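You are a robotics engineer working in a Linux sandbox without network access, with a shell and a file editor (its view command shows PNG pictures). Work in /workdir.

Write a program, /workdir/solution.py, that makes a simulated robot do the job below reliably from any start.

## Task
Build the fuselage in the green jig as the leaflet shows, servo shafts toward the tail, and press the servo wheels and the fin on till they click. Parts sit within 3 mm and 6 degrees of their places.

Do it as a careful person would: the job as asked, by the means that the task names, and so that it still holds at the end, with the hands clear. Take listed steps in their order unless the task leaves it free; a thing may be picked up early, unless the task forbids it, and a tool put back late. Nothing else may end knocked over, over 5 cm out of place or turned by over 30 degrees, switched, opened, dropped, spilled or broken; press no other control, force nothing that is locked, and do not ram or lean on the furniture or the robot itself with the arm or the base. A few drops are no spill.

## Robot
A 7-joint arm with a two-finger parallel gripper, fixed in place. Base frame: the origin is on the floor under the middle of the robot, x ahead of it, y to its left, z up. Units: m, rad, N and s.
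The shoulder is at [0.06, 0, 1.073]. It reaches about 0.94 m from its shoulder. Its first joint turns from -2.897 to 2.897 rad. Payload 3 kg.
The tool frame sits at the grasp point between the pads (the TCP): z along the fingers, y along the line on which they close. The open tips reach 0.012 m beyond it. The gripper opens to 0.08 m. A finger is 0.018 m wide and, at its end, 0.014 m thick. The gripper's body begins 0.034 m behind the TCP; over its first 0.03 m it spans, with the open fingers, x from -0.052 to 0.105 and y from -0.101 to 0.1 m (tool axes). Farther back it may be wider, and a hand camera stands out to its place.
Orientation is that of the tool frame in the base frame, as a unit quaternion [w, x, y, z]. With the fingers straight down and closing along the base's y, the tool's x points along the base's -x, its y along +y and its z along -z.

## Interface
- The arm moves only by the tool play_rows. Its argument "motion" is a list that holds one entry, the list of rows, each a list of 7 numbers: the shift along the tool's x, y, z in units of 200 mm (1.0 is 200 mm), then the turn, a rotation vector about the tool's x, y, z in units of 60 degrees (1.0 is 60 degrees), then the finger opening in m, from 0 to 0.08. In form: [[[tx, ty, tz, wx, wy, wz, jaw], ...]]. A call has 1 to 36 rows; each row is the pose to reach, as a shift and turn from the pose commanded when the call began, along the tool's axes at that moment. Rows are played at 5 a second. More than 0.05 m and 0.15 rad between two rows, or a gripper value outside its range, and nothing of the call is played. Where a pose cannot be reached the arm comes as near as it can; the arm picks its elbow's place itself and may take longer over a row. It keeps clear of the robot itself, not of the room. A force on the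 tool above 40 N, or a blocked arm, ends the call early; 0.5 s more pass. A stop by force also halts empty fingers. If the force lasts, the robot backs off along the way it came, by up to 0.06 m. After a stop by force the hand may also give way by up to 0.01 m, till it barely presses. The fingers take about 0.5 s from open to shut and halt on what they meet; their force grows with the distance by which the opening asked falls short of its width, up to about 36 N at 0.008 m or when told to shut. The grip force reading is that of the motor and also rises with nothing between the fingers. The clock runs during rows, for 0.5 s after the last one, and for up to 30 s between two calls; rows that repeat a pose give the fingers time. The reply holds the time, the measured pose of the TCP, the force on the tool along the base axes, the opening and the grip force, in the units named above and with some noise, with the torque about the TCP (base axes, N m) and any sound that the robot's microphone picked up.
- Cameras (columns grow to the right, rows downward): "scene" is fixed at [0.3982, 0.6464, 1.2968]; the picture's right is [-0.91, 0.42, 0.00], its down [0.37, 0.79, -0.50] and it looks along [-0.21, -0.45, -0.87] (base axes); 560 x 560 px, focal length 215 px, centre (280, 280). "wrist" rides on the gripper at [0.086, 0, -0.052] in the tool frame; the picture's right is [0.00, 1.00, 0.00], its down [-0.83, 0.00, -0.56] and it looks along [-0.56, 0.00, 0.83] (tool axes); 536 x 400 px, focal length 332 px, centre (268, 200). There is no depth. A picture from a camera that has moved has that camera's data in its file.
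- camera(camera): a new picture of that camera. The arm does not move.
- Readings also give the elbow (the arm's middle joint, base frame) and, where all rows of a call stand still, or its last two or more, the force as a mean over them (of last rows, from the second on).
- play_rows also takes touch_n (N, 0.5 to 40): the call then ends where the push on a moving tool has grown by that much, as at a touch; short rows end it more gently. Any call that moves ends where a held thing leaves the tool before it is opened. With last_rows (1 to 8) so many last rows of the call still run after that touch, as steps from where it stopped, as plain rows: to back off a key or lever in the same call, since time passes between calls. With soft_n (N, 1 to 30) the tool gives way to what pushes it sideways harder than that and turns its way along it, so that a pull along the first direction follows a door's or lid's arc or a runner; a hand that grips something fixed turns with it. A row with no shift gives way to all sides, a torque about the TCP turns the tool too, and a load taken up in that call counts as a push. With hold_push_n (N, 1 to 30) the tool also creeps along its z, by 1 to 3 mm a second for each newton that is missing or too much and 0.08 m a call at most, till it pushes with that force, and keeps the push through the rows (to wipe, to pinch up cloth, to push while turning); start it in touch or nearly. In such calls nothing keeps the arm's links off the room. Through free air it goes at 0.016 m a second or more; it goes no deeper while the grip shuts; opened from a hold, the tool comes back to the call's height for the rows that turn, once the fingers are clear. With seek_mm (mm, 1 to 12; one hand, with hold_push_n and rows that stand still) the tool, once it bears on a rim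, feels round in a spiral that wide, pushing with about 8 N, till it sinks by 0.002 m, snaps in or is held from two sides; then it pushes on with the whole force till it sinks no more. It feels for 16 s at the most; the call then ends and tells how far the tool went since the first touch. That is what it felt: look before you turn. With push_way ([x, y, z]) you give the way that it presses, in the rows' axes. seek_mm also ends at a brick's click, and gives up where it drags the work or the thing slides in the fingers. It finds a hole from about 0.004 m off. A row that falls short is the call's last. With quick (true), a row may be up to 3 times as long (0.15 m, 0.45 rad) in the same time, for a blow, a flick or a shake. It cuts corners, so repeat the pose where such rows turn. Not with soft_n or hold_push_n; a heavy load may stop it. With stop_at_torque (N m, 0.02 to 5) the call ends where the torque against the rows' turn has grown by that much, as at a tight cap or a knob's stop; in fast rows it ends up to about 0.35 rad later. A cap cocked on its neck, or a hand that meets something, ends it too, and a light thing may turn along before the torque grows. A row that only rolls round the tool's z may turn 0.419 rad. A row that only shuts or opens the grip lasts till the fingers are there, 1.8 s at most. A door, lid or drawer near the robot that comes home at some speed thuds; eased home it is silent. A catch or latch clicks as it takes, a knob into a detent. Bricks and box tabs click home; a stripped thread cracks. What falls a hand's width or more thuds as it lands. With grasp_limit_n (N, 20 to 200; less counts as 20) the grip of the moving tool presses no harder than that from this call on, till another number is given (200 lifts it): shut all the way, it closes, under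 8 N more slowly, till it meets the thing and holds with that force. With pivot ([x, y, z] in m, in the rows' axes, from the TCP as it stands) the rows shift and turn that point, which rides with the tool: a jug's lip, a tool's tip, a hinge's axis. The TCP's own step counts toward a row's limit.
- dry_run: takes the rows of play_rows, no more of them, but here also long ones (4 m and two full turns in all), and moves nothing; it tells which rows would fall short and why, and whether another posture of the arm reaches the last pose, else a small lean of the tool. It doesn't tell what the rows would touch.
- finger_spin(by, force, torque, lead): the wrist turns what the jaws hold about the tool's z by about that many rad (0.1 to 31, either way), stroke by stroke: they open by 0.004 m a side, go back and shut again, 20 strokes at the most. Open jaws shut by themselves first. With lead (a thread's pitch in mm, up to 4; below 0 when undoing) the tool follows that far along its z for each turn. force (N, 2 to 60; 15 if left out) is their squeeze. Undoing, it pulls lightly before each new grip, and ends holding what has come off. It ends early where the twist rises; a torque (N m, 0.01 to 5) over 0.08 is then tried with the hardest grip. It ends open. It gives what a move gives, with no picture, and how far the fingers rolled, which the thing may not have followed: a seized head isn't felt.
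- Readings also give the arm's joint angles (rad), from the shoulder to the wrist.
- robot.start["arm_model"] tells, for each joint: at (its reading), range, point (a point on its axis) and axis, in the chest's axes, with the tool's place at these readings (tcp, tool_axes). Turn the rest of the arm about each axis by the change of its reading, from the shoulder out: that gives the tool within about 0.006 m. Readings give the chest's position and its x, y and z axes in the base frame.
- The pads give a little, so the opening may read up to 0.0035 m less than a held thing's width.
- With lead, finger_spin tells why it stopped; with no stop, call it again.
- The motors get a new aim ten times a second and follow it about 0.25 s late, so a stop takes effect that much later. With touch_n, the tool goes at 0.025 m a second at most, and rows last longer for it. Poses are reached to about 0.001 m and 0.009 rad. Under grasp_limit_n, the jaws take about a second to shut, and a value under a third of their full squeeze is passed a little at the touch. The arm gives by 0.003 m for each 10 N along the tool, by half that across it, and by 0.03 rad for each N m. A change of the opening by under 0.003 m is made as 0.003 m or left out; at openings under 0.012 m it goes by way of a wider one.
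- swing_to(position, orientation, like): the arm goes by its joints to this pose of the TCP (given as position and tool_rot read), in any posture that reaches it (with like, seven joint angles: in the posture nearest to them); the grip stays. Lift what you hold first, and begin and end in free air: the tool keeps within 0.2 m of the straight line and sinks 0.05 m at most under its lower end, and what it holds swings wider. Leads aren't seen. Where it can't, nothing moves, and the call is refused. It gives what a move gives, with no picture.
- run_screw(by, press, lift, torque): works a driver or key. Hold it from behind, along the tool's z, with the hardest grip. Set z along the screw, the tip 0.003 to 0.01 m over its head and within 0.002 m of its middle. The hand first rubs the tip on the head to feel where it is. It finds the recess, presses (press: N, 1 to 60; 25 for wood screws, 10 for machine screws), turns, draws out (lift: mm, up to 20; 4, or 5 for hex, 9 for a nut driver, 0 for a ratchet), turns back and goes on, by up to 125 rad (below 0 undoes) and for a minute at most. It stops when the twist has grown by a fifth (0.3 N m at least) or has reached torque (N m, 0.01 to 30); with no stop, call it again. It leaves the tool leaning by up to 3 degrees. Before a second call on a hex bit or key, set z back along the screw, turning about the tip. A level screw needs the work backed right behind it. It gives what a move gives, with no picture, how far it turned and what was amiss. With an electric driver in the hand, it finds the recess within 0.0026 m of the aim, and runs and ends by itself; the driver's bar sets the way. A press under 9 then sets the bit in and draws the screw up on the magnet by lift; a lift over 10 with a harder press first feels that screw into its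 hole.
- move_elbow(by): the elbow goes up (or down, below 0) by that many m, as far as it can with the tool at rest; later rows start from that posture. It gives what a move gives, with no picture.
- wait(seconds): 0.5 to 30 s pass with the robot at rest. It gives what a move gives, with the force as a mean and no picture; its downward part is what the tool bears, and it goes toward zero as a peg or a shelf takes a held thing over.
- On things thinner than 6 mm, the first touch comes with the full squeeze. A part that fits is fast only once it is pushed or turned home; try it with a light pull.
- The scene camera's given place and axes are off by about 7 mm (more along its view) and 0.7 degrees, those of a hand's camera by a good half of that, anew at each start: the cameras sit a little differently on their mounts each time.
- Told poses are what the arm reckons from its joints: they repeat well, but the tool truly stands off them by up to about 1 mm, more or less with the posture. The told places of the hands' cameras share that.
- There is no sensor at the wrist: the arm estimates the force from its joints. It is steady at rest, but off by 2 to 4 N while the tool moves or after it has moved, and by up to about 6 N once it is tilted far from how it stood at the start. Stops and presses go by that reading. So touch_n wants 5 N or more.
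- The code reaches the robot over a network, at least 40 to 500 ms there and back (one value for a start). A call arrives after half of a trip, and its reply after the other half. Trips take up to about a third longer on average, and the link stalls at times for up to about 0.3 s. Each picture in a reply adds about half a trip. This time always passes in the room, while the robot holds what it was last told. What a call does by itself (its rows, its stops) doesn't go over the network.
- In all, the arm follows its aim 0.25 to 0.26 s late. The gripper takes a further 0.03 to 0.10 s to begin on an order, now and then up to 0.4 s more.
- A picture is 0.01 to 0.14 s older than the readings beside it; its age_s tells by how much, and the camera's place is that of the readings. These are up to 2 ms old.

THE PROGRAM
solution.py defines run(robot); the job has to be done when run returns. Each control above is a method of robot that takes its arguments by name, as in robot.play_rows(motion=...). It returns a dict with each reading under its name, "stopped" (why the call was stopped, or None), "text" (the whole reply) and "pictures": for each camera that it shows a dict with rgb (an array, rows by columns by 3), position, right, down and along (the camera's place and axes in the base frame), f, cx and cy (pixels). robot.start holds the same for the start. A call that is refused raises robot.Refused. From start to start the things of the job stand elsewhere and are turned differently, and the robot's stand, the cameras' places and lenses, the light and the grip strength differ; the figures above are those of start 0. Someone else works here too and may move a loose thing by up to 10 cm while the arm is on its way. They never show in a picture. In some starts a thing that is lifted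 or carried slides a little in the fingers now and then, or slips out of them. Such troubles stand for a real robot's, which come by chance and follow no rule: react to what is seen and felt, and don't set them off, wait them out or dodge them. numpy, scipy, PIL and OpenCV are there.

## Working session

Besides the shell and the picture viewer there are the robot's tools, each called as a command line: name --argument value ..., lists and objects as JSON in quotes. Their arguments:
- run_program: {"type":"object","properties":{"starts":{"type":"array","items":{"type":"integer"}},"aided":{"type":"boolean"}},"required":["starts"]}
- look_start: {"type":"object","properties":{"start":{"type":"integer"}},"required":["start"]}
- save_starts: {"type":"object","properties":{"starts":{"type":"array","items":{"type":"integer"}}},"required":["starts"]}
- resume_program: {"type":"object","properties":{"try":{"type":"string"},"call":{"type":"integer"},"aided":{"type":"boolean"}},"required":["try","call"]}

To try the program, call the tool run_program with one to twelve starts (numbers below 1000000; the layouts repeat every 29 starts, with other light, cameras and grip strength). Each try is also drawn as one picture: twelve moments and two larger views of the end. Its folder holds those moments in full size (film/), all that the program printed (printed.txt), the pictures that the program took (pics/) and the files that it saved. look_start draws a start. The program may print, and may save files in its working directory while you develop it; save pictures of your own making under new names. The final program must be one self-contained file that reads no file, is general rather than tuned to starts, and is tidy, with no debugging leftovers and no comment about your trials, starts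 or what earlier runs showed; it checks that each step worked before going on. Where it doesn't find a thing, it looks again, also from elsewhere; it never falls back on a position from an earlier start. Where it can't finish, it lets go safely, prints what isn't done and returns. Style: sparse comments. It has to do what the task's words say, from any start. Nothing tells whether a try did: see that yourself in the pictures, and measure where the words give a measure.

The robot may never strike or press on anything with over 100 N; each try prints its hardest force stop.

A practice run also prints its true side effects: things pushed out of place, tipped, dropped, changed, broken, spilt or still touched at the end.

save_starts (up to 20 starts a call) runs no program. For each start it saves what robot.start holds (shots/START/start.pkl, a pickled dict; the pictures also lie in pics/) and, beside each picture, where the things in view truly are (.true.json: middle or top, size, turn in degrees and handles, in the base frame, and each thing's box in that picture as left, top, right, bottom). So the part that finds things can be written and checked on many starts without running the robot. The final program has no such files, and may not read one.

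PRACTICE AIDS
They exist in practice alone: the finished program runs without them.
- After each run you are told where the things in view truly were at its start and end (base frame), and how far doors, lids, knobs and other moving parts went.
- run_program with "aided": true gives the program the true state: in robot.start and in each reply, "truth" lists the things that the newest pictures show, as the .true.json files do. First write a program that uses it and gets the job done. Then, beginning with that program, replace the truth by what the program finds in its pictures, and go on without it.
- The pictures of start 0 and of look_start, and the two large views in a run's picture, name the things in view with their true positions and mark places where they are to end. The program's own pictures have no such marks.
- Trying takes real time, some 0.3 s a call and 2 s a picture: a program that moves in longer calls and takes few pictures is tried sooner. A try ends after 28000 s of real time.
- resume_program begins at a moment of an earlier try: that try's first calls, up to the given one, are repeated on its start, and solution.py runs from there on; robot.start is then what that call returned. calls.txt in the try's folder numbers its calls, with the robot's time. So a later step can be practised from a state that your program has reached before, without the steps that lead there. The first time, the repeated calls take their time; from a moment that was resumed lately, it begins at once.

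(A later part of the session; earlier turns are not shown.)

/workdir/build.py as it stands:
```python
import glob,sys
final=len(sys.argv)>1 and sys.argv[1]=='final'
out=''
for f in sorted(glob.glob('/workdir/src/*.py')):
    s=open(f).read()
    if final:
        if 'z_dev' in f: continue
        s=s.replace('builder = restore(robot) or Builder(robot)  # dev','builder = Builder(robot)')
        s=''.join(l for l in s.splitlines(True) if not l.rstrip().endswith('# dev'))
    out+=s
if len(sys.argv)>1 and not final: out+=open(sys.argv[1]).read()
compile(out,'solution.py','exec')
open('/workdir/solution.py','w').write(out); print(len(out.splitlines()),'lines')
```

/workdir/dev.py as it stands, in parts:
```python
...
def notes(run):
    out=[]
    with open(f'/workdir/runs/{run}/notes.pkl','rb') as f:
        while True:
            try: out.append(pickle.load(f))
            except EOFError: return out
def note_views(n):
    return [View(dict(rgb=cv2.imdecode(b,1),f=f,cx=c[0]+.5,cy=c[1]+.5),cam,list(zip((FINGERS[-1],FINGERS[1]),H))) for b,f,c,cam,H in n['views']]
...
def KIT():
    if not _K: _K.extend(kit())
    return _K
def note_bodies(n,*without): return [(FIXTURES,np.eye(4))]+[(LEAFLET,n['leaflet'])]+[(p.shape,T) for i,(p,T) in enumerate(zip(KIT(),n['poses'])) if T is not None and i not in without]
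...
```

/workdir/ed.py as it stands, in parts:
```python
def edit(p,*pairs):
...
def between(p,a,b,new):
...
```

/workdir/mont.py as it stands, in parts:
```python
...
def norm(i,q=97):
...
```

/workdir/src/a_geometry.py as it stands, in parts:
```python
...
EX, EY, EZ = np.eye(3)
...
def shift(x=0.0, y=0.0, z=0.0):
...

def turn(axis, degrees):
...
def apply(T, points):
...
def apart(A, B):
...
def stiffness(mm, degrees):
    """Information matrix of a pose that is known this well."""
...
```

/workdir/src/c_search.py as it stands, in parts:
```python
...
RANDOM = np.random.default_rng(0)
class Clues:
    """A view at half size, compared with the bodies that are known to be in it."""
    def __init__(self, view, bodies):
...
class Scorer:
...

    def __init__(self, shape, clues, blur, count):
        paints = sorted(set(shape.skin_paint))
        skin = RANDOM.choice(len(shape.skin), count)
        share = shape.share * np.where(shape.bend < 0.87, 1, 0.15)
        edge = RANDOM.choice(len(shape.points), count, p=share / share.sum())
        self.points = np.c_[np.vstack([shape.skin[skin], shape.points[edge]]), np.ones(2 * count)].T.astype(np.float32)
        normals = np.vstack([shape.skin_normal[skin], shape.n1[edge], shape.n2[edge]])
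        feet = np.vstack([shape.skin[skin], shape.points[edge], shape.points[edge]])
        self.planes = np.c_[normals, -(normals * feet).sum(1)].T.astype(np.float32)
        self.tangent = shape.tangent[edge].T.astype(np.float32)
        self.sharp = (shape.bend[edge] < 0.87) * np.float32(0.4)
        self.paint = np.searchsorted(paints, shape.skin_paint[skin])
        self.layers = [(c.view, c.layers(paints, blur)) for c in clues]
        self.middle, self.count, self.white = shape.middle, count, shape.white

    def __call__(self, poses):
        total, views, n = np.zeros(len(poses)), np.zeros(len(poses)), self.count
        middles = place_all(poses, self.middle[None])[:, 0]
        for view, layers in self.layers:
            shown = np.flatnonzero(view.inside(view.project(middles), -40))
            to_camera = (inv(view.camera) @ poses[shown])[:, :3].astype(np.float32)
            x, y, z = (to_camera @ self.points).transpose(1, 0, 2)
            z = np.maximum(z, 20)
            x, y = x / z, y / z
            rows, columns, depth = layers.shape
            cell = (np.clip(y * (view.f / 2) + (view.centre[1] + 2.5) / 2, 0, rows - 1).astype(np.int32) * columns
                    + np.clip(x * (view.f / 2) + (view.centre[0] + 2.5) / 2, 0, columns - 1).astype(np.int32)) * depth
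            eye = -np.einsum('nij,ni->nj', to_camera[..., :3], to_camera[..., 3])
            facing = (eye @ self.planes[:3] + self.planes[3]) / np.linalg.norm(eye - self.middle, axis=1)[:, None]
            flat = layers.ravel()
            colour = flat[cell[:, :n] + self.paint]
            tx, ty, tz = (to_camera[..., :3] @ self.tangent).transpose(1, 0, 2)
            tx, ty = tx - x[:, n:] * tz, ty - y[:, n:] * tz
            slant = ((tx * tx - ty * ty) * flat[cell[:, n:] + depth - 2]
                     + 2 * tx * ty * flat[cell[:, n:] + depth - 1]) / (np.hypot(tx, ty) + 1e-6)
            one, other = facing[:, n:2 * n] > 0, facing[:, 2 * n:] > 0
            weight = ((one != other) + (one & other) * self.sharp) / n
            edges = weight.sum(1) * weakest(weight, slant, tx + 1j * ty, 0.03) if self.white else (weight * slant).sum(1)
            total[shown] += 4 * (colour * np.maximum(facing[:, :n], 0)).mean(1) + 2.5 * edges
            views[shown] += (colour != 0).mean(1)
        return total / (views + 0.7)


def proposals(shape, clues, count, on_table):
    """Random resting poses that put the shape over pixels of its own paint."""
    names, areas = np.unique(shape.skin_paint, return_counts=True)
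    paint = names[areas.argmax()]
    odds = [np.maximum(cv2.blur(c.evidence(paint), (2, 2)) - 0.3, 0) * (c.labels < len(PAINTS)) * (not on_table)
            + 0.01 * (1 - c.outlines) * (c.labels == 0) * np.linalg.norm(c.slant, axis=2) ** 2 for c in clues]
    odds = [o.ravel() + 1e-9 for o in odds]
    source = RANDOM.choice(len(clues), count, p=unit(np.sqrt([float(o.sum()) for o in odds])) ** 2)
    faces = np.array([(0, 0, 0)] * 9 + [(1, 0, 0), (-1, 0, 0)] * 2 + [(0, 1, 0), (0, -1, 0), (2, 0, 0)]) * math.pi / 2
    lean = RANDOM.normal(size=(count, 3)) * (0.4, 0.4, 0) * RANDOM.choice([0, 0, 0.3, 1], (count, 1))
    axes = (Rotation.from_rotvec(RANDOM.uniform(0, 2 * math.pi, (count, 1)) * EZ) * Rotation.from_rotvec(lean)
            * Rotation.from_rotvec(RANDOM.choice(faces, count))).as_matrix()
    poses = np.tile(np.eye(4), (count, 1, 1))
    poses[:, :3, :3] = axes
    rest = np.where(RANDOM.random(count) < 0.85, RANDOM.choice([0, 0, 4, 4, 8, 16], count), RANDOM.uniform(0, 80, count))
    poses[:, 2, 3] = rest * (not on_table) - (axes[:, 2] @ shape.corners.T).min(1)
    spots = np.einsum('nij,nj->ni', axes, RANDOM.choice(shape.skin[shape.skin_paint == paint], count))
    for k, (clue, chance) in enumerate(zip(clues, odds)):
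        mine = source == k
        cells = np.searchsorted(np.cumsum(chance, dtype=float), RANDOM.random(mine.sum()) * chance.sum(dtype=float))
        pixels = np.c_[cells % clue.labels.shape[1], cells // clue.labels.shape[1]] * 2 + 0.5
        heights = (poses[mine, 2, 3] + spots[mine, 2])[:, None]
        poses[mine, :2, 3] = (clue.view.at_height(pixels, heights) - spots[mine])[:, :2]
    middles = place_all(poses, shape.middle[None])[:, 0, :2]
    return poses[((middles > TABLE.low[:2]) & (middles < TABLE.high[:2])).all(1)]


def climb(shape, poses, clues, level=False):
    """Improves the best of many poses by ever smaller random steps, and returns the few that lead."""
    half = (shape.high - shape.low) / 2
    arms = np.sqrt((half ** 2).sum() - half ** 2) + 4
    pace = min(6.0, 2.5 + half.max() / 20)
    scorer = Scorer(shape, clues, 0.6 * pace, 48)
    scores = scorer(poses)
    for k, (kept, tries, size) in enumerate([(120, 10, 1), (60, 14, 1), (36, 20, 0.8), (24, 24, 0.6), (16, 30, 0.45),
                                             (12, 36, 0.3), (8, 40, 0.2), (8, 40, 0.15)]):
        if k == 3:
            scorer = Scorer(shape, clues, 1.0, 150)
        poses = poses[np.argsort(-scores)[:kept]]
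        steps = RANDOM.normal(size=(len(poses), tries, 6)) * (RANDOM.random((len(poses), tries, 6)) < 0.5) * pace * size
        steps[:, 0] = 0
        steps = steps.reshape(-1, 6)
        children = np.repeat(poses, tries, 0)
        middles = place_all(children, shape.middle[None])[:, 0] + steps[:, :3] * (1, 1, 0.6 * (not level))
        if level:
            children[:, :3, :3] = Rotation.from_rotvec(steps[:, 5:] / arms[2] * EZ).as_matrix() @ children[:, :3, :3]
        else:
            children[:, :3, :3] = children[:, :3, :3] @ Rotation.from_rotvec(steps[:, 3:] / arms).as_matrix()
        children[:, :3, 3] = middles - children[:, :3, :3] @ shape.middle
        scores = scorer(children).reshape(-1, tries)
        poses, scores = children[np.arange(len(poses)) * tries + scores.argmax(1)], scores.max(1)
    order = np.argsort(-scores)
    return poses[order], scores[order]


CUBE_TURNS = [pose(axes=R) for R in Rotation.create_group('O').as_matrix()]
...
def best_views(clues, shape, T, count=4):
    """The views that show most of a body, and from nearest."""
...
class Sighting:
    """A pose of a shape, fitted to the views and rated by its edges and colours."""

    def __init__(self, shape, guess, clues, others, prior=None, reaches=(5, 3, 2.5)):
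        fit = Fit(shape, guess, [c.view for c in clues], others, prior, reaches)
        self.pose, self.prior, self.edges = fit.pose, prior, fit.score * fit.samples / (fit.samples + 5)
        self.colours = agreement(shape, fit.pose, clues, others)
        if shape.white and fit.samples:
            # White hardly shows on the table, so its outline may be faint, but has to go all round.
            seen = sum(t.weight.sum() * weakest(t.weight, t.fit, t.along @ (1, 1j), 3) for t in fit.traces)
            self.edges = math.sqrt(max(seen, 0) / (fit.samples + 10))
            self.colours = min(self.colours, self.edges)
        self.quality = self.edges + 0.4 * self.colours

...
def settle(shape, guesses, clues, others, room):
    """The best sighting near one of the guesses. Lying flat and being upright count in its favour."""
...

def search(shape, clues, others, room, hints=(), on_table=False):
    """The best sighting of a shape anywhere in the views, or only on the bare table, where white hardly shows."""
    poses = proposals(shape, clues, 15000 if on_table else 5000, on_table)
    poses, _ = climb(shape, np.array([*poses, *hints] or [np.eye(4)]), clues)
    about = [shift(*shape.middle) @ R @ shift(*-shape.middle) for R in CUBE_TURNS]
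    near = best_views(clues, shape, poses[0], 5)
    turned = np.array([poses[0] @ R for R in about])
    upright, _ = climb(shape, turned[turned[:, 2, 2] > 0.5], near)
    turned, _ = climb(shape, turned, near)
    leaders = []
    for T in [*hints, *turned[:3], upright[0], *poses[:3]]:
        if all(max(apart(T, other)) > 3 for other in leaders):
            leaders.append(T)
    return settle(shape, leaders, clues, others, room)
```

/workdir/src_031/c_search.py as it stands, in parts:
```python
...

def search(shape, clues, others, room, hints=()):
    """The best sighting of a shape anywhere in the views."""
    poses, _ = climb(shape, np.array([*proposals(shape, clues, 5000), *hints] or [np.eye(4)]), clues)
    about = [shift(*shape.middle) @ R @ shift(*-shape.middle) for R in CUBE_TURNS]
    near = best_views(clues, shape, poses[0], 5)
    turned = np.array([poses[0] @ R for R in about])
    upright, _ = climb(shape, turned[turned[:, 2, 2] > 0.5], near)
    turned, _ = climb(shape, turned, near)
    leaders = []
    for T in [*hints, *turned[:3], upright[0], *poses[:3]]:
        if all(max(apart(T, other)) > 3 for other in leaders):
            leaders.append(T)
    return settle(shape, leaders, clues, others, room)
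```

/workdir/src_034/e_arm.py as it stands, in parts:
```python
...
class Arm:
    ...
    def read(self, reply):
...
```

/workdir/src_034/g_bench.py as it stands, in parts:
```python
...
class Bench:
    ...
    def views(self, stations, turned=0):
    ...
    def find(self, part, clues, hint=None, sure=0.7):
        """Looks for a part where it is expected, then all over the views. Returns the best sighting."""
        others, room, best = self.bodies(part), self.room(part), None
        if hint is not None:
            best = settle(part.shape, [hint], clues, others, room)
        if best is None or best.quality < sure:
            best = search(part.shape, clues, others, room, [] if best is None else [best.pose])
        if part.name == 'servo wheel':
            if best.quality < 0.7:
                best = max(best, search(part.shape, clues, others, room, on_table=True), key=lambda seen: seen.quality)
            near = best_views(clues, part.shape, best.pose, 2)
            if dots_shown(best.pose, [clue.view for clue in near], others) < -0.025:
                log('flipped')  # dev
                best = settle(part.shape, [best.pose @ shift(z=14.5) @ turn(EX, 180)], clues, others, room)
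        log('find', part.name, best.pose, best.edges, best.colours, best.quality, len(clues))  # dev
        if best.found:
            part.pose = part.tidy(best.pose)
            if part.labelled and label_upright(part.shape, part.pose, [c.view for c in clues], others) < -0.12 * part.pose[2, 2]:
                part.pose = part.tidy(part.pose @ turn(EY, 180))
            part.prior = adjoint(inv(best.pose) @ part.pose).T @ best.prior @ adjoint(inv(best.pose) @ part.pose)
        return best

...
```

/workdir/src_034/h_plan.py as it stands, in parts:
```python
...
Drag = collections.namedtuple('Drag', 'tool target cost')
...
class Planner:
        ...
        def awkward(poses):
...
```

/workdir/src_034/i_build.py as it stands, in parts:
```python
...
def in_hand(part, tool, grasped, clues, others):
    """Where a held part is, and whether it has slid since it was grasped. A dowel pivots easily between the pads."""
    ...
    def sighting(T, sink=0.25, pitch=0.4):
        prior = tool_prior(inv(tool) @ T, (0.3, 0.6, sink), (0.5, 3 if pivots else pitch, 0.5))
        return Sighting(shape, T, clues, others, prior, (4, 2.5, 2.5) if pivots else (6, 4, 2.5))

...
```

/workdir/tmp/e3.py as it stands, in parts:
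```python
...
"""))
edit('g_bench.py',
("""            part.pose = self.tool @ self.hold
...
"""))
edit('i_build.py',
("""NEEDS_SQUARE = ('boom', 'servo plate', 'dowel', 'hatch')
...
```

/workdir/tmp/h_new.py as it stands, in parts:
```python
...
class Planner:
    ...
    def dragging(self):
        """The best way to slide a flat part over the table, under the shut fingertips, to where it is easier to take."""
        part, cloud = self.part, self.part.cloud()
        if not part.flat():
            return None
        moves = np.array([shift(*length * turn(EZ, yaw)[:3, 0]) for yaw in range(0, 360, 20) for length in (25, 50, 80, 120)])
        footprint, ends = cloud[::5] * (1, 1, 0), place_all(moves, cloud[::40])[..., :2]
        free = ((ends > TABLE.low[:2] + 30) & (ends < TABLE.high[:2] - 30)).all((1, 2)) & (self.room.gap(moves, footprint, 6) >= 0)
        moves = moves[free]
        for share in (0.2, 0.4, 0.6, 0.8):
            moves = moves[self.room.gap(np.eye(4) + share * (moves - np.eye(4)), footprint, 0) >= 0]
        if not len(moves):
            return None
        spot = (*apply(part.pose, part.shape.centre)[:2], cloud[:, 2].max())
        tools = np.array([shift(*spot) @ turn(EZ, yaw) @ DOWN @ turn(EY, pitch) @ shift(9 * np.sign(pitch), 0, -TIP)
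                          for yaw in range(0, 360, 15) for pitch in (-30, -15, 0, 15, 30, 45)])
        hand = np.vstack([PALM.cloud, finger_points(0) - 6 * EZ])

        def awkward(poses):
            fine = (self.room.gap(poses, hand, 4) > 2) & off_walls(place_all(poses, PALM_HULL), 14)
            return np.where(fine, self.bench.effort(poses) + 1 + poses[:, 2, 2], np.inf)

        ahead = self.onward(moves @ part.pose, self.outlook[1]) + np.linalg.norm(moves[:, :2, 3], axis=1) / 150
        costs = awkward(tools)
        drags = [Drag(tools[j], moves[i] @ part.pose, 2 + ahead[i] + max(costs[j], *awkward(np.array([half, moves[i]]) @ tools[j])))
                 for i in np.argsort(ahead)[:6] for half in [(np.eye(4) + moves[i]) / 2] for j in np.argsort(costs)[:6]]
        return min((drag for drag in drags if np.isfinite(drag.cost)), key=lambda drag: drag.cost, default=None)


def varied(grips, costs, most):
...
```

```bash
cd /workdir; grep -n "climb(" src/*.py; cat > tmp/e.py <<'E'
from ed import *
edit('c_search.py',("def __init__(self, shape, clues, blur, count):","def __init__(self, shape, clues, blur, count, all_round=False):"),
("self.middle, self.count, self.white = shape.middle, count, shape.white","self.middle, self.count, self.all_round = shape.middle, count, all_round"),
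("if self.white else (weight * slant).sum(1)","if self.all_round else (weight * slant).sum(1)"),
("def climb(shape, poses, clues, level=False):","def climb(shape, poses, clues, level=False, all_round=False):"),
("0.6 * pace, 48)","0.6 * pace, 48, all_round)"),("clues, 1.0, 150)","clues, 1.0, 150, all_round)"),
("or [np.eye(4)]), clues)","or [np.eye(4)]), clues, all_round=on_table)"))
E
PYTHONPATH=. python3 tmp/e.py; cat > tmp/wall.sh <<'E'
export OMP_NUM_THREADS=1 PYTHONWARNINGS=ignore; python3 tmp/w14.py;  (python3 tmp/w11.py 0 > tmp/o0.txt & python3 tmp/w11.py 1 > tmp/o1.txt; wait); sort -k2,2 -k4,4n tmp/o0.txt tmp/o1.txt | grep -v "^OK.*True";  (python3 tmp/w13.py 0 > tmp/o0.txt & python3 tmp/w13.py 1 > tmp/o1.txt; wait); sort -k1,1 -k2,2 -k3,3n tmp/o0.txt tmp/o1.txt | grep -v "^F- .* v0" | grep -v ^Tfound | paste -d'|' - -;  cat tmp/o?.txt | grep -c "^F- .* v0"; cat tmp/o?.txt | grep -c Tfound;  cat tmp/o?.txt | grep Tfound | awk '{print $NF}' | sort -n | head -8 | tr '\n' ' '
E
sh tmp/wall.sh
```

```text
src/c_search.py:188:def climb(shape, poses, clues, level=False):
src/c_search.py:360:    poses, _ = climb(shape, np.array([*poses, *hints] or [np.eye(4)]), clues)
src/c_search.py:364:    upright, _ = climb(shape, turned[turned[:, 2, 2] > 0.5], near)
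src/c_search.py:365:    turned, _ = climb(shape, turned, near)
135 1082  | 99,-214,10/90 0.48 0.01 0.48 plain 0.34 | 219,-253,10/89 0.40 0.00 0.40 plain 0.30 scorer 0.18 0.09
144 937  | 99,-199,10/98 0.60 0.01 0.60 plain 0.60 | 346,-122,12/78 0.44 0.12 0.48 plain 0.21 scorer 0.27 0.13
145 974  | 622,-115,13/67 0.80 0.80 1.12 plain 0.77 | 622,-115,13/67 0.79 0.79 1.11 plain 0.76 scorer 1.00 0.98
145 1054  | 433,-61,7/51 0.54 0.05 0.56 plain 0.49 | 291,68,4/0 0.29 0.05 0.31 plain 0.28 scorer 0.15 0.05
125 665  | 404,-61,7/50 0.46 0.10 0.50 plain 0.64 | 406,-63,9/51 0.47 0.16 0.53 plain 0.57 scorer 0.15 0.18
125 681  | 404,-62,7/51 0.60 0.08 0.63 plain 0.59 | 534,42,14/90 0.21 0.21 0.29 plain 0.25 scorer 0.13 0.16
124 862  | 314,-18,22/43 0.79 0.79 1.11 plain 0.74 | 314,-18,22/43 0.79 0.79 1.10 plain 0.73 scorer 0.91 0.93
124 870  | 314,-17,22/43 0.77 0.77 1.08 plain 0.74 | 314,-17,21/43 0.77 0.77 1.08 plain 0.75 scorer 0.84 0.84
--  135 wide 826 vis 3 [  98. -214.   10.] [325. -59.  14.] 0.28 0.28 0.39 False 1s
OK  135 stock 908 vis 3 [  98. -214.   10.] [ 101. -210.   10.] 0.42 0.00 0.42 False 3s
--  135 wide 957 vis 2 [  98. -214.   10.] [313. -42.  24.] 0.38 0.38 0.53 True 1s
OK  135 stock 1033 vis 3 [  98. -214.   10.] [  97. -216.    5.] 0.33 -0.00 0.33 False 3s
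OK  135 stock 1074 vis 3 [  98. -214.   10.] [ 102. -210.    5.] 0.29 -0.00 0.29 False 3s
OK  135 wide 1074 vis 3 [  98. -214.   10.] [ 101. -211.   15.] 0.31 -0.00 0.26 False 3s
--  140 wide 1410 vis 3 [348. -96.   4.] [ 110. -103.   17.] 0.19 0.19 0.18 False 1s
--  140 wide 1608 vis 0 [348. -96.   4.] [158.  59.  10.] 0.10 0.10 0.14 False 1s
--  144 wide 874 vis 3 [  99. -199.   10.] [ 369. -100.   10.] 0.32 0.06 0.34 False 1s
--  145 wide 903 vis 0 [ 622. -115.   13.] [323. -40.  17.] 0.50 0.41 0.31 False 1s
F- 125 652 v2 599,-85,8/0  0.22 0.22 0.31|F- 125 665 v2 453,-95,4/0  0.32 -0.02 0.32
F- 125 674 v2 182,-112,4/0  0.13 0.07 0.16|F- 125 681 v2 545,46,8/0  0.18 0.18 0.25
F- 125 688 v2 434,67,4/0  0.24 0.01 0.24|F- 135 832 v2 101,-208,4/179  0.28 0.01 0.28
F- 135 916 v2 212,-259,10/90  0.37 0.01 0.38|F- 137 1039 v2 456,-94,4/0  0.35 -0.02 0.35
F- 145 1054 v2 298,70,10/90  0.24 0.00 0.25|Ffound 125 659 v1 699,-212,4/10  0.53 -0.00 0.53
Ffound 127 741 v0 460,-85,4/0  0.43 -0.01 0.42|Ffound 135 811 v2 329,-173,4/0  0.44 -0.00 0.44
Ffound 135 817 v0 402,-75,33/90  0.37 0.37 0.51|Ffound 135 863 v2 126,-57,10/90  0.31 0.31 0.42
Ffound 140 1512 v0 -70,-254,9/116  0.43 0.01 0.42|Ffound 144 937 v2 351,-120,9/80  0.43 0.11 0.47
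Ffound 145 885 v0 363,82,10/75  0.32 0.32 0.45|Ffound 145 917 v0 172,78,8/54  0.43 0.03 0.45
T- 135 848 v2 98,-212,4/179 (11/116) 0.31 0.00 0.31|T- 144 858 v2 105,-201,10/90 (11/116) 0.27 -0.00 0.27
38
54
0.44 0.46 0.47 0.49 0.51 0.54 0.54 0.55 
```

```bash
cd /workdir; cat > tmp/e.py <<'E'
from ed import *
between('c_search.py','def search(',None,'''def search(shape, clues, others, room, hints=()):
    """The best sighting of a shape anywhere in the views."""
    poses, _ = climb(shape, np.array([*proposals(shape, clues, 5000), *hints] or [np.eye(4)]), clues)
    about = [shift(*shape.middle) @ R @ shift(*-shape.middle) for R in CUBE_TURNS]
    near = best_views(clues, shape, poses[0], 5)
    turned = np.array([poses[0] @ R for R in about])
    upright, _ = climb(shape, turned[turned[:, 2, 2] > 0.5], near)
    turned, _ = climb(shape, turned, near)
    leaders = []
    for T in [*hints, *turned[:3], upright[0], *poses[:3]]:
        if all(max(apart(T, other)) > 3 for other in leaders):
            leaders.append(T)
    return settle(shape, leaders, clues, others, room)


def search_table(shape, faces, clues, others, room):
    """The best sighting of a white shape on the bare table, where only its outline shows."""
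    poses, places, leaders = proposals(shape, clues, 15000, True), [], []
    for _ in range(3):
        best = climb(shape, np.array([*poses, np.eye(4)]), clues, all_round=True)[0][0]
        near, middle = best_views(clues, shape, best, 5), apply(best, shape.middle)
        poses = poses[np.linalg.norm(poses[:, :3, 3] - middle, axis=1) > 25]
        for face in faces:
            T = face @ shift(*-shape.middle)
            T = shift(z=-apply(T, shape.corners)[:, 2].min()) @ T
            turned = np.array([shift(*middle[:2]) @ turn(EZ, yaw) @ T for yaw in range(0, 360, 15)])
            leaders.append(climb(shape, turned, near, level=True)[0][0])
    return settle(shape, leaders, clues, others, room)
''')
edit('c_search.py',("def proposals(shape, clues, count, on_table):","def proposals(shape, clues, count, on_table=False):"),("poses, places, leaders = proposals(shape, clues, 15000, True), [], []","poses, leaders = proposals(shape, clues, 15000, True), []"))
edit('g_bench.py',("search(part.shape, clues, others, room, on_table=True)","search_table(part.shape, part.faces, clues, others, room)"))
E
PYTHONPATH=. python3 tmp/e.py; sh tmp/wall.sh
```

```text
135 1082  | 99,-214,10/90 0.48 0.01 0.49 plain 0.34 | 99,-214,10/90 0.48 0.01 0.48 plain 0.34 scorer 0.21 0.22
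144 937  | 99,-199,10/98 0.60 0.01 0.60 plain 0.60 | 356,-125,4/0 0.42 -0.05 0.40 plain 0.31 scorer 0.24 0.04
145 974  | 622,-115,13/67 0.80 0.80 1.12 plain 0.77 | 622,-115,13/67 0.80 0.80 1.11 plain 0.77 scorer 1.11 1.09
145 1054  | 433,-61,7/51 0.54 0.05 0.56 plain 0.49 | 684,-121,10/90 0.46 -0.00 0.46 plain 0.28 scorer 0.10 0.12
125 665  | 404,-61,6/51 0.46 0.09 0.49 plain 0.64 | 404,-61,6/51 0.46 0.09 0.49 plain 0.65 scorer 0.15 0.15
125 681  | 404,-62,7/51 0.60 0.08 0.63 plain 0.59 | 448,-105,10/89 0.27 -0.02 0.26 plain 0.13 scorer 0.15 0.01
124 862  | 314,-18,22/43 0.79 0.79 1.11 plain 0.74 | 314,-18,21/33 0.69 0.69 0.97 plain 0.64 scorer 0.96 0.92
124 870  | 314,-17,22/43 0.77 0.77 1.08 plain 0.74 | 314,-17,22/43 0.78 0.78 1.09 plain 0.74 scorer 0.87 0.89
--  135 wide 826 vis 3 [  98. -214.   10.] [321. -55.  10.] 0.18 0.18 0.25 False 2s
OK  135 wide 957 vis 2 [  98. -214.   10.] [ 100. -211.    4.] 0.31 -0.00 0.31 False 2s
--  140 wide 1410 vis 3 [348. -96.   4.] [  64. -136.    5.] 0.18 -0.09 0.15 False 2s
--  140 wide 1608 vis 0 [348. -96.   4.] [237.  57.  14.] 0.11 0.04 0.12 False 2s
--  144 wide 874 vis 3 [  99. -199.   10.] [-190. -144.    5.] 0.42 -0.02 0.41 False 2s
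--  145 wide 903 vis 0 [ 622. -115.   13.] [295. 181.   5.] 0.35 -0.02 0.34 False 2s
F- 125 659 v1 492,-166,9/173  0.32 -0.06 0.27|F- 125 674 v2 225,-111,27/117  0.20 0.20 0.29
F- 125 681 v2 379,-223,4/0  0.30 -0.02 0.29|F- 125 688 v2 586,-70,14/90  0.18 0.18 0.26
F- 135 863 v2 127,-56,10/89  0.36 0.36 0.41|F- 144 937 v2 356,-125,4/0  0.42 -0.04 0.41
F- 145 1054 v2 292,67,4/0  0.27 0.06 0.30|Ffound 127 741 v0 702,44,6/43  0.50 -0.00 0.50
Ffound 127 826 v0 697,-95,5/46  0.46 -0.00 0.46|Ffound 135 925 v0 113,150,4/179  0.51 -0.00 0.50
Ffound 137 1090 v0 185,-258,10/89  0.48 0.00 0.48|
39
62
0.43 0.43 0.48 0.48 0.49 0.49 0.49 0.50 
```

```bash
cd /workdir; cat > tmp/w15.py <<'E'
exec(open('/workdir/dev.py').read())
import collections
R=collections.defaultdict(list); sh=KIT()[12].shape
for r in sorted(glob.glob('runs/029_*')+glob.glob('runs/033_*'))[int(sys.argv[1])::2]:
    r=r[5:]
    for n in notes(r):
        i=n['part']; l=n['label']
        if l=='review':
            V=note_views(n)
            for i in (12,13):
                O=note_bodies(n,i); cl=best_views([Clues(v,O[1:]) for v in V],sh,n['poses'][i])
                s=Sighting(sh,n['poses'][i],cl,O,stiffness(1.5,2)); R[l].append((s.edges,s.colours))
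        if i not in (12,13) or l not in('sight','check','pre-grasp') : continue
        V=note_views(n); O=note_bodies(n,i); cl=[Clues(v,O[1:]) for v in V]; T=n['poses'][i]
        if l=='sight':
            out=[]
            for w in (True,False):
                sh.white=w; RANDOM.bit_generator.state=np.random.default_rng(0).bit_generator.state
                out.append(in_hand(KIT()[i],n['tool'],n['grasped'],cl,O))
            sh.white=True
            d=np.linalg.norm(apply(out[0][0],sh.middle)-apply(out[1][0],sh.middle))
            if d>0.3 or out[0][1]!=out[1][1]: print('differs',r,n['call'],d,out[0][1],out[1][1])
        s=Sighting(sh,T,cl,O,stiffness(.7,1)); R[l].append((s.edges,s.colours))
for l,v in R.items():
    v=np.array(v); q=v[:,0]+.4*v[:,1]; print(l,len(v),'edges',np.sort(v[:,0])[[0,1,2,len(v)//2]].round(2),'quality',np.sort(q)[[0,1,2,len(v)//2]].round(2))
E
export OMP_NUM_THREADS=1 PYTHONWARNINGS=ignore; (python3 tmp/w15.py 0 > tmp/o0.txt & python3 tmp/w15.py 1 > tmp/o1.txt; wait); cat tmp/o0.txt tmp/o1.txt
```

```text
pre-grasp 35 edges [0.53 0.53 0.59 0.8 ] quality [0.52 0.53 0.59 1.12]
sight 46 edges [0.42 0.45 0.46 0.56] quality [0.46 0.47 0.48 0.66]
check 20 edges [0.7  0.7  0.7  0.78] quality [0.98 0.98 0.98 1.07]
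review 14 edges [0.66 0.68 0.78 0.85] quality [0.92 0.95 1.09 1.16]
differs 029_start114 661 1.387452119382187 False False
differs 029_start120 575 1.2328220549097515 False False
pre-grasp 26 edges [0.54 0.55 0.56 0.8 ] quality [0.54 0.54 0.56 1.12]
sight 48 edges [0.43 0.44 0.45 0.53] quality [0.45 0.46 0.49 0.62]
check 18 edges [0.63 0.67 0.68 0.78] quality [0.88 0.94 0.95 1.09]
review 12 edges [0.78 0.79 0.8  0.85] quality [1.09 1.1  1.12 1.17]
```

```bash
cd /workdir; cat src/h_plan.py
```

```text
# ---------------------------------------------------------------- planning a move

Hold = collections.namedtuple('Hold', 'grip twin cost opening rough way', defaults=[None])
Plan = collections.namedtuple('Plan', 'hold target opening cost rest')
Drag = collections.namedtuple('Drag', 'tool target cost')
REGRIP = 2.0
BACK_OUT = 10
SCATTER = np.array([shift(5, 0), shift(-3, 4), shift(-3, -4)])
# play of each finger, room around it, price
PLAYS = ((7, 4, 0), (11, 2, 0.2), (7, 1, 0.4), (4.5, 1, 0.6), (3, 1, 1.2), (21, 2, 0.5))


def upward(tool):
    """The direction nearest to straight up that runs along the pads."""
    return unit(EZ - tool[2, 1] * tool[:3, 1])


def grounded(part, attitude):
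    """The part in this attitude, on the table at the origin."""
    return shift(*-apply(attitude, part.shape.middle)[:2], -part.cloud(attitude)[:, 2].min()) @ attitude


def slants(part, face):
    """The attitudes from which the part, once let go, falls onto a face; each with its price."""
    def height(T):
        return apply(grounded(part, T), part.shape.centre)[2]

    ways = [face]
    for axis in (EX, EY, -EX, -EY):
        brink = 3 + 3 * np.argmax(np.r_[np.diff([height(turn(axis, angle) @ face) for angle in range(3, 85, 3)]), 0] <= 0)
        ways += [turn(axis, angle) @ face for angle in (8, 15, 25, 35, 50, 60, 68) if angle < brink - 2]
    return [(T, apart(face, T)[1] / 15 + max(height(T) - height(face), 0) / 6) for T in ways]


def tightness(room, part, poses, tools, widths, leaving=False):
    """For each of a part's poses and each tool on it: how tight it is there (inf: no room), and the opening.

    The poses differ in place and heading only. Fingers that leave back out of a window before they rise.
    """
    own, first, placed = Room([part.cloud(poses[0])]), poses[0] @ tools, poses[:, None] @ tools
    lean = np.arccos(np.clip(-first[:, 2, 2], -1, 1)) / DEG
    fine = (lean < 62) & (np.abs(first[:, 2, 1]) < 0.7)
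    fine[fine] = own.gap(first[fine], PALM.corners, 4) > 2
    fine[fine] = own.gap(first[fine], PALM.cloud, 4) > 2
    fine = np.tile(fine, (len(poses), 1))
    for points in (PALM.corners, PALM.cloud):
        fine[fine] = room.gap(placed[fine], points, 4) > 2
    costs, openings = np.full(fine.shape, np.inf), np.zeros(fine.shape)
    below = np.zeros(fine.shape)
    for width in set(widths[fine.any(0)]):
        rest = fine & (widths == width)
        below[rest] = room.gap(placed[rest], finger_points(width), 0)
        rest &= below > 0.1
        for play, margin, price in PLAYS[:-1] if leaving else PLAYS:
            opening = np.clip(width + 2 * play, 12, 80)
            free = rest.any(0)
            free[free] = own.gap(first[free] @ shift(z=-BACK_OUT * (leaving and part.name == 'side')), finger_points(opening - 3), 0) > 0
            fits = rest & free
            fits[fits] = room.gap(placed[fits], finger_points(opening), margin) > 0.1
            fits[fits] = room.gap(placed[fits], finger_points(width + play), 0) > 0.1
            costs[fits], openings[fits] = price, opening
            rest &= ~fits
    return costs + (lean / 35) ** 2 + 0.4 * (below < 2), openings


def on_bare_table(part, T, grips, leaving=False):
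    tools, widths = np.array([g.tool for g in grips]), np.array([g.width for g in grips])
    return tightness(Room([np.zeros((1, 3))]), part, T[None], tools, widths, leaving)[0][0]


@functools.cache
def taking(part):
    """Per face and grip: the cost of taking the part off that face."""
    return [np.min([on_bare_table(part, grounded(part, face @ twin), part.grips) for twin in part.twins], 0)
            + [g.cost for g in part.grips] for face in part.faces]


@functools.cache
def laying(part, grips):
    """The ways to lay the part down: the pose let go, the face that it ends on, the price, and the cost per grip."""
    ways = [(shift(z=height) @ grounded(part, T), k, price + height / 3) for k, face in enumerate(part.faces)
            for T, price in slants(part, face) for height in ((0, 4, 9) if part.size < 25 and price < 1 else (0,))]
    return [(T, k, price, price + on_bare_table(part, T, grips, True)) for T, k, price in ways]


def bites(part, tools):
    """Centres tools on what lies between their fingers. Returns them, the widths, and how unsure each bite is."""
    picks = slice(0, None, 1 + len(part.shape.points) // 900)
    local = inv(part.pose) @ tools
    x, y, z = np.einsum('nji,npj->inp', local[:, :3, :3], part.shape.points[picks] - local[:, None, :3, 3])
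    depth, column = np.minimum(9 - np.abs(x), TIP - z) * (z > -9), (np.abs(x) < 9) & (z < TIP) & (z > -35)
    ends, spans, doubt = [], [], 0
    for side in (-1, 1):
        ends.append(np.where(column, side * y, -99).max(1))
        touch = (depth > 0) & (side * y > ends[-1][:, None] - 0.8)
        square = np.maximum(*(side * local[:, :3, 1] @ n[picks].T for n in (part.shape.n1, part.shape.n2)))
        doubt += (np.arccos((square * touch).max(1).clip(0, 1)) / (25 * DEG)) ** 2 + 1 / ((depth * touch).max(1) + 0.01)
        spans.append([np.where(touch, way, -99).max(1) for way in (x, z, -x, -z)])
    widths = np.ceil(sum(ends))
    askew = np.maximum(-(spans[0] + np.roll(spans[1], 2, 0)).min(0) - 1.5, 0) / np.maximum(widths, 1)
    return sideways(tools, (ends[1] - ends[0]) / 2), widths, doubt + (askew / 0.35) ** 2


def sideways(tools, distances):
    moved = tools.copy()
    moved[:, :3, 3] += tools[:, :3, 1] * distances[:, None]
    return moved


class Planner:
    """Finds grips for one part among all else that is on the bench."""

    def __init__(self, bench, part, *ignored, built=0):
        self.bench, self.part = bench, part
        self.room = bench.room(part, *ignored, built=built)
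        self.later = bench.room(part, *ignored, built=bench.parts.index(part))
        self.built = [(p.shape, p.pose if p.placed else p.goal) for k, p in enumerate(bench.parts) if p.placed or k < built]

    def roof(self):
        return Room([np.zeros((1, 3)), *(apply(T, shape.cloud) for shape, T in self.built)])

    def covered(self):
        """Whether the part lies under the fuselage."""
        core = self.part.core()
        astray = self.part.error()[0] > 25 and not self.part.threaded()
        return astray and (self.roof.height(core, 0) > core[:, 2] + 3).mean() > 0.03

    def wedged(self):
        return FIXTURES.contains(self.part.core()).mean() > (0.04 if self.bench.setbacks else 0.12)

    def ways_out(self):
        """If the part cannot be lifted where it lies: the shortest level shifts that free it."""
        if not (self.covered() or self.wedged()):
            return []
        core, ways = self.part.core(), []

        def sunk(points):
            return np.any([shape.contains(apply(inv(T), points)) for shape, T in [(FIXTURES, np.eye(4)), *self.built]], 0).mean()

        for length, yaw in itertools.product(range(2, 90, 2), range(0, 360, 30)):
            way = length * turn(EZ, yaw)[:3, 0]
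            if (yaw not in dict(ways) and (self.roof.height(core + way, 3) < core[:, 2]).all() and not sunk(core + way)
                    and all(sunk(core + share * way) < sunk(core) + 0.02 for share in (0.25, 0.5, 0.75))):
                ways.append((yaw, way))
        return [way for _, way in ways]

    def freeing(self, holds):
        """Those of the holds that get the part out to where it can be lifted, each with its way there."""
        if not self.ways_out:
            return holds
        found = []
        for hold in holds:
            tool = self.part.pose @ hold.twin @ hold.grip.tool
            hand = np.vstack([finger_points(hold.grip.width), PALM.cloud])
            ways = (way for way in self.ways_out
                    if self.room.gap([shift(*share * way) @ tool for share in (0.3, 0.6, 1)], hand, 0).min() > 0)
            found += [hold._replace(way=way, cost=hold.cost + np.linalg.norm(way) / 15) for way in itertools.islice(ways, 1)]
        return found

    def rate(self, poses, grips, twin=np.eye(4), room=None, leaving=False):
        """For the part at each pose and each grip on it: how awkward it is (inf: impossible), and the opening."""
        bench, room, poses = self.bench, room or self.room, np.asarray(poses)
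        tools = twin @ np.array([g.tool for g in grips])
        costs, openings = tightness(room, self.part, poses, tools, np.array([g.width for g in grips]), leaving)
        fine = np.isfinite(costs)
        if fine.any():
            hands = (poses[:, None] @ tools)[fine]
            marks = place_all(poses, self.part.marks(np.eye(4)))[np.nonzero(fine)[0]]
            costs[fine] += (bench.effort(hands) + room.hidden(marks, (hands @ bench.mount)[:, :3, 3] + 25 * EZ)
                            + np.where(off_walls(place_all(hands, PALM_HULL), 14), 0, np.inf))
        return costs, openings

    def holds(self, grips, axis=EZ, skew=0, twins=None):
        """The ways to take the part from where it lies.

        With a skew the pads meet it at that angle and turn it roughly square as they shut.
        """
        part = self.part
        spin, found = turn(axis @ part.pose[:3, :3], skew), []
        for twin in (twins or part.twins) if grips else ():
            pads = place_all(twin @ np.array([g.tool for g in grips]), 5 * EZ[None])[:, 0]
            turned = np.tile(spin @ twin, (len(grips), 1, 1))
            turned[:, :3, 3] += pads - pads @ spin[:3, :3].T
            (costs,), (openings,) = self.rate([part.pose], grips, turned)
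            if skew and axis[2]:
                costs[self.room.gap(part.pose @ turned, part.shape.cloud[::7], 0) < -1.5] = np.inf
            found += [Hold(grip, T, cost + grip.cost + (skew / 22) ** 2 + bool(skew) * (1 + 3 * part.flat()), opening, bool(skew))
                      for grip, T, cost, opening in zip(grips, turned, costs, openings) if np.isfinite(cost)]
        return self.freeing(found)

    def chance_grips(self, count=500):
        """Grips found by dropping the fingers at random on two sides of the part, as far as there is room."""
        part, tips = self.part, FINGER_SKIN[FINGER_SKIN[:, 2] > -9]
        angles = RANDOM.uniform(-1, 1, (count, 3)) * (180, 50, 30) * (RANDOM.random((count, 3)) < (1, 0.7, 0.3))
        tools = np.tile(np.eye(4), (count, 1, 1))
        tools[:, :3, :3] = DOWN[:3, :3] @ Rotation.from_euler('ZYX', angles, degrees=True).as_matrix()
        on_pad = RANDOM.uniform((-9, 0, -2), (9, 0, TIP), (count, 3))
        tools[:, :3, 3] = RANDOM.choice(part.cloud(), count) - np.einsum('nij,nj->ni', tools[:, :3, :3], on_pad)
        tools, widths, _ = bites(part, tools)
        gaps = [self.room.gap(sideways(tools @ flip, widths / 2 + play), tips, 1)
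                for flip in (np.eye(4), HALF_TURN) for play in (0, 3)]
        tools[:, 2, 3] += np.maximum(0.7 - np.min(gaps, 0), 0)
        tools, widths, doubts = bites(part, tools)
        doubts += np.linalg.norm(tools[:, :3, 3] - apply(part.pose, part.shape.middle), axis=1) / 80
        return [Grip(inv(part.pose) @ tool, width, doubt) for tool, width, doubt in zip(tools, widths, doubts)
                if 2 < width < 75 and doubt < 10]

    def pinches(self, rounds=6):
        """Holds beyond the part's own grips. They only serve to get it to a better place."""
        holds = []
        for _ in range(rounds):
            grips = sorted((grip for _ in range(18) for grip in self.chance_grips()), key=lambda grip: grip.cost)
            holds += self.holds(grips[:700], twins=self.part.twins[:1])
            if sum(hold.cost < 5 for hold in holds) > 5:
                break
        return [hold._replace(rough=True) for hold in sorted(holds, key=lambda hold: hold.cost)[:60]]

    def all_holds(self):
        part = self.part
        holds = self.holds(part.grips)
        if min((hold.cost for hold in holds), default=np.inf) < 3:
            return holds
        if part.size < 90 and part.axis is None:
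            holds += [hold for skew in (-40, -28, -15, 15, 28, 40) for hold in self.holds(part.grips, EZ, skew)]
        for k in (0, 1) if part.name in BOXY else ():
            slope = math.asin(np.clip(part.pose[2, k], -1, 1)) / DEG
            if 3 < abs(slope) < 25:
                across = [grip for grip in part.grips if abs(grip.tool[k, 1]) > 0.9]
                holds += self.holds(across, unit(np.cross(EZ, part.pose[:3, k])), slope)
        return holds

    def best(self, holds, targets, onward=0.0):
        """The cheapest plan with one of these holds and one of these targets."""
        if not len(holds) or not len(targets):
            return None
        costs, openings = self.rate(targets, [hold.grip for hold in holds], leaving=True)
        costs = costs + [hold.cost for hold in holds] + np.reshape(onward, (-1, 1))
        i, j = np.unravel_index(costs.argmin(), costs.shape)
        return Plan(holds[j], targets[i], openings[i, j], costs[i, j], targets[i]) if np.isfinite(costs[i, j]) else None

    def final_costs(self, room=None):
        """Per grip: the cost of putting the part in its place with it."""
        barred = [0 if self.part.way(g) is not None else np.inf for g in self.part.grips]
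        return self.rate([self.part.goal], self.part.grips, room=room, leaving=True)[0][0] + barred

    def direct(self):
        grips = [g for g, cost in zip(self.part.grips, self.final_costs()) if np.isfinite(cost)]
        return self.best(self.holds(grips), [self.part.goal])

    def free_stands(self):
        """The part's stands that are empty, each with its price."""
        part = self.part
        loose = Room([other.cloud() for other in self.bench.known(part)])
        return [(T, 1.5 * (k > 0)) for k, T in enumerate(part.stands) if loose.gap([T], part.shape.cloud, 3)[0] > 0
                and (part is self.bench.held or max(apart(part.pose, T)) > 5)]

    def outlook(self):
        """Works back from the goal over a bare table: the cost of the rest of the way, per face and per grip."""
        part, prices = self.part, np.array([g.cost for g in self.part.grips])
        final = straight = self.final_costs(self.later)
        for stand, price in self.free_stands():
            there = self.rate([stand], part.grips)[0][0]
            final = np.minimum(final, there + price + REGRIP + (there + prices + straight).min())
        ahead = final
        for _ in range(3):
            worth = [REGRIP + (costs + ahead).min() for costs in taking(part)]
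            ahead = np.min([final, *(costs + worth[k] for _, k, _, costs in laying(part, part.grips))], 0)
        return worth, ahead

    def onward(self, poses, ahead, most=16):
        """Per pose at rest: the cost of taking the part from there to its goal when its turn comes."""
        part, costs = self.part, []
        grips = [g for g, cost in zip(part.grips, ahead) if np.isfinite(cost)]
        rest = np.array([g.cost for g in grips]) + ahead[np.isfinite(ahead)]
        for twin in part.twins[:4] if grips else ():
            picks = varied(grips, on_bare_table(part, poses[0] @ twin, grips) + rest, most if len(poses) > 1 else 200)
            if picks:
                costs.append((self.rate(poses, [grips[k] for k in picks], twin, self.later)[0] + rest[picks]).min(1))
        return REGRIP + np.min(costs or [np.full(len(poses), np.inf)], 0)

    def spots(self, lying, tools):
        """Places on bare table for the part as it lies at the origin, where one of the tools fits; the best first."""
        footprint = self.part.cloud(lying)[::len(self.part.shape.cloud) // 100] * (1, 1, 0)
        places = np.array([shift(x, y) for x in range(-170, 680, 15) for y in range(-230, 330, 15)])
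        places = (places[:, None] @ np.array([turn(EZ, yaw) for yaw in range(0, 360, 30)])).reshape(-1, 4, 4)
        for points in (footprint[::12], footprint):
            spread = place_all(places, points)[..., :2]
            on_table = ((spread > TABLE.low[:2] + 30) & (spread < TABLE.high[:2] - 30)).all((1, 2))
            places = places[on_table & (self.room.gap(places, points, 8) >= 0)]
        hands = (places[:, None] @ lying @ tools).reshape(-1, 4, 4)
        fits = (self.room.gap(hands, PALM.corners, 4) > 2) & off_walls(place_all(hands, PALM_HULL), 14)
        places = places[fits.reshape(len(places), len(tools)).any(1)]
        reach = np.linalg.norm(self.bench.told(places)[:, :2, 3] - self.bench.arm.kinematics.point[0, :2], axis=1)
        cost = ((reach - 550) / 200) ** 2 + sum(self.room.gap(places, footprint, margin) < 0 for margin in (16, 30))
        due = next(p for p in self.bench.parts if not p.placed)
        if due is not self.part and due.pose is not None:
            cost += 3 * (np.linalg.norm(places[:, :2, 3] - due.pose[:2, 3], axis=1) < 130 + self.part.size / 2)
        picks = np.argsort(cost + RANDOM.random(len(places)))[:60 if self.part.size > 25 else 200]
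        return places[picks], cost[picks] / 3

    def parking(self, holds):
        """The best plan that lays the part in a stand or on free ground, so that it can be taken on from there."""
        if not holds:
            return None
        part, (worth, ahead) = self.part, self.outlook
        plans = [self.best(holds, [stand], price + self.onward(stand[None], ahead)) for stand, price in self.free_stands()]
        grips = part.grips if holds[0].grip in part.grips else tuple(hold.grip for hold in holds)
        index, so_far = [grips.index(hold.grip) for hold in holds], np.array([hold.cost for hold in holds])
        layings = [(T, grounded(part, part.faces[k]), price, so_far + costs[index] + worth[k])
                   for T, k, price, costs in laying(part, grips)]
        for T, rest, price, costs in sorted(layings, key=lambda way: way[-1].min())[:5]:
            mine = [holds[k] for k in varied([hold.grip for hold in holds], costs, 16)]
            if mine and costs.min() < min((plan.cost for plan in filter(None, plans)), default=np.inf) - 1:
                places, crowding = self.spots(T, np.array([hold.grip.tool for hold in mine[:6]]))
                if len(places):
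                    onward = self.onward((SCATTER[:, None] @ places @ rest).reshape(-1, 4, 4), ahead).reshape(len(SCATTER), -1)
                    plan = self.best(mine, places @ T, onward.max(0) + crowding + price)
                    plans.append(plan and plan._replace(rest=plan.target @ inv(T) @ rest))
        return min(filter(None, plans), key=lambda plan: plan.cost, default=None)

    def staging(self):
        return self.parking(self.all_holds())

    def dragging(self, count=5000):
        """The best way to slide a flat part over the table, under the shut fingertips, to where it is easier to take."""
        part, room, cloud = self.part, self.room, self.part.cloud()
        if not part.flat():
            return None
        moves = np.array([shift(*length * turn(EZ, yaw)[:3, 0]) for yaw in range(0, 360, 20) for length in (30, 60, 90, 130)])
        footprint, ends = cloud[::5] * (1, 1, 0), place_all(moves, cloud[::40])[..., :2]
        free = ((ends > TABLE.low[:2] + 30) & (ends < TABLE.high[:2] - 30)).all((1, 2))
        for share, margin in ((0.2, 0), (0.4, 0), (0.6, 0), (0.8, 2), (1, 6)):
            free &= room.gap(np.eye(4) + share * (moves - np.eye(4)), footprint, margin) >= 0
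        if not free.any():
            return None
        moves, tools = moves[free], np.tile(np.eye(4), (count, 1, 1))
        angles = RANDOM.uniform(-1, 1, (count, 3)) * (180, 45, 20) * (RANDOM.random((count, 3)) < (1, 0.9, 0.7))
        tools[:, :3, :3] = DOWN[:3, :3] @ Rotation.from_euler('ZYX', angles, degrees=True).as_matrix()
        top = cloud[cloud[:, 2] > cloud[:, 2].max() - 1]
        crowds = cKDTree(top).query_ball_point(top, 7, return_length=True)
        lowest = np.sign(-tools[:, 2, :3].round(6)) * (9, 14, TIP)
        tools[:, :3, 3] = RANDOM.choice(top[crowds >= np.median(crowds)], count) - np.einsum('nij,nj->ni', tools[:, :3, :3], lowest)

        def awkward(poses):
            fine, costs = off_walls(place_all(poses, PALM_HULL), 14), np.full(len(poses), np.inf)
            for points, least in ((PALM.corners, 2), (PALM.cloud, 2), (finger_points(0), 1)):
                fine[fine] = room.gap(poses[fine], points, 4) > least
            if fine.any():
                costs[fine] = self.bench.effort(poses[fine]) + 3 + 3 * poses[fine, 2, 2]
            return costs

        ahead = self.onward(moves @ part.pose, self.outlook[1]) + np.linalg.norm(moves[:, :2, 3], axis=1) / 150
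        costs, drags = awkward(tools), []
        for i, j in itertools.product(np.argsort(ahead)[:8], np.argsort(costs)[:6]):
            on_the_way = awkward(np.array([(np.eye(4) + moves[i]) / 2, moves[i]]) @ tools[j])
            drags.append(Drag(tools[j], moves[i] @ part.pose, 3 + ahead[i] + max(costs[j], *on_the_way)))
        return min((drag for drag in drags if np.isfinite(drag.cost)), key=lambda drag: drag.cost, default=None)


def varied(grips, costs, most):
    """The indices of the cheapest grips that are not much alike."""
    picks = []
    for k in np.argsort(costs)[:np.isfinite(costs).sum()]:
        tool = grips[k].tool
        if all(np.abs(tool - grips[j].tool)[:3, 3].max() > 8 or np.abs(tool - grips[j].tool)[:3, :3].max() > 0.12 for j in picks):
            picks.append(k)
        if len(picks) == most:
            break
    return picks
```

```bash
cd /workdir; cat > tmp/e.py <<'E'
from ed import *
edit('c_search.py',("prior=None, reaches=(5, 3, 2.5)):\n        fit","prior=None, reaches=(5, 3, 2.5), held=False):\n        fit"),
("if shape.white and fit.samples:","if shape.white and fit.samples and not held:"))
edit('i_build.py',("(4, 2.5, 2.5) if pivots else (6, 4, 2.5))","(4, 2.5, 2.5) if pivots else (6, 4, 2.5), held=True)"))
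between('h_plan.py',"        costs, drags = awkward(tools), []","\n\ndef varied","""        costs = awkward(tools)
        i, j = (k.ravel() for k in np.meshgrid(np.argsort(ahead)[:16], np.argsort(costs)[:24]))
        totals = 3 + ahead[i] + np.max([costs[j], *(awkward(m @ tools[j]) for m in ((np.eye(4) + moves[i]) / 2, moves[i]))], 0)
        k = totals.argmin()
        return Drag(tools[j[k]], moves[i[k]] @ part.pose, totals[k]) if np.isfinite(totals[k]) else None
""")
E
PYTHONPATH=. python3 tmp/e.py; cat tmp/f1.py; ls runs/033_start142/state*; export OMP_NUM_THREADS=1 PYTHONWARNINGS=ignore; python3 tmp/f1.py runs/033_start142/state0798.pkl:9 2>&1 | tail -20 | cut -c1-200
```

```text
"""f1.py statefile:part[:x,y,yaw,face] ... offline placing of one part"""
import sys; A=sys.argv[1:]; sys.argv=sys.argv[:1]; __name__='y'
exec(open('/workdir/sim.py').read())
import io,contextlib
VERB=True
for spec in A:
    f,p,*rest=spec.split(':'); p=int(p); b=make(f); part=b.parts[p]
    for q in b.parts[:p]: q.pose,q.placed=q.goal,True
    if rest:
        x,y,yaw,k=map(float,rest[0].split(',')); part.pose=part.tidy(shift(x,y)@turn(EZ,yaw)@grounded(part,part.faces[int(k)]))
    OUT.clear(); t=time.time(); print(spec,ypr(part.pose))
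    with contextlib.redirect_stdout(io.StringIO()): ok=b.place(part)
    print('\n'.join(x[:170] for x in dict.fromkeys(OUT)),'\n  ',ok,'%.0fs'%(time.time()-t),flush=True)
runs/033_start142/state0041.pkl
runs/033_start142/state0068.pkl
runs/033_start142/state0095.pkl
runs/033_start142/state0144.pkl
runs/033_start142/state0170.pkl
runs/033_start142/state0213.pkl
runs/033_start142/state0237.pkl
runs/033_start142/state0277.pkl
runs/033_start142/state0306.pkl
runs/033_start142/state0327.pkl
runs/033_start142/state0359.pkl
runs/033_start142/state0391.pkl
runs/033_start142/state0426.pkl
runs/033_start142/state0457.pkl
runs/033_start142/state0488.pkl
runs/033_start142/state0530.pkl
runs/033_start142/state0569.pkl
runs/033_start142/state0594.pkl
runs/033_start142/state0633.pkl
runs/033_start142/state0670.pkl
runs/033_start142/state0694.pkl
runs/033_start142/state0734.pkl
runs/033_start142/state0798.pkl
runs/033_start142/state0819.pkl
runs/033_start142/state0828.pkl
runs/033_start142/state0836.pkl
runs/033_start142/state0843.pkl
runs/033_start142/state0798.pkl:9 (518.3 271.3 1.5 | -27.7 -0.0 -0.0)
   drag servo plate (485.7 244.6 18.3|-78.8 28.4 177.9) (564.2 232.8 1.5|-27.7 -0.0 -0.0) 9.36 [0.0 0.0 0.0|-0.0 -0.0 0.0] [0.0, 0.0, 0.0]
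   plan servo plate (225.0 0.0 60.5|0.0 0.0 0.0) (0.0 5.6 13.5|90.0 20.0 180.0) 52 66.00 66.00 False None 2.67 3.46 
   True 12s
```

```bash
cd /workdir; echo "(n==0)*(0.45 if i in (2,3,4,5) else 0.7 if i in (12,13) else 0)" > DROP; echo "i>13" > STOP; python3 build.py; cp -r src src_035
```

```text
2809 lines
```

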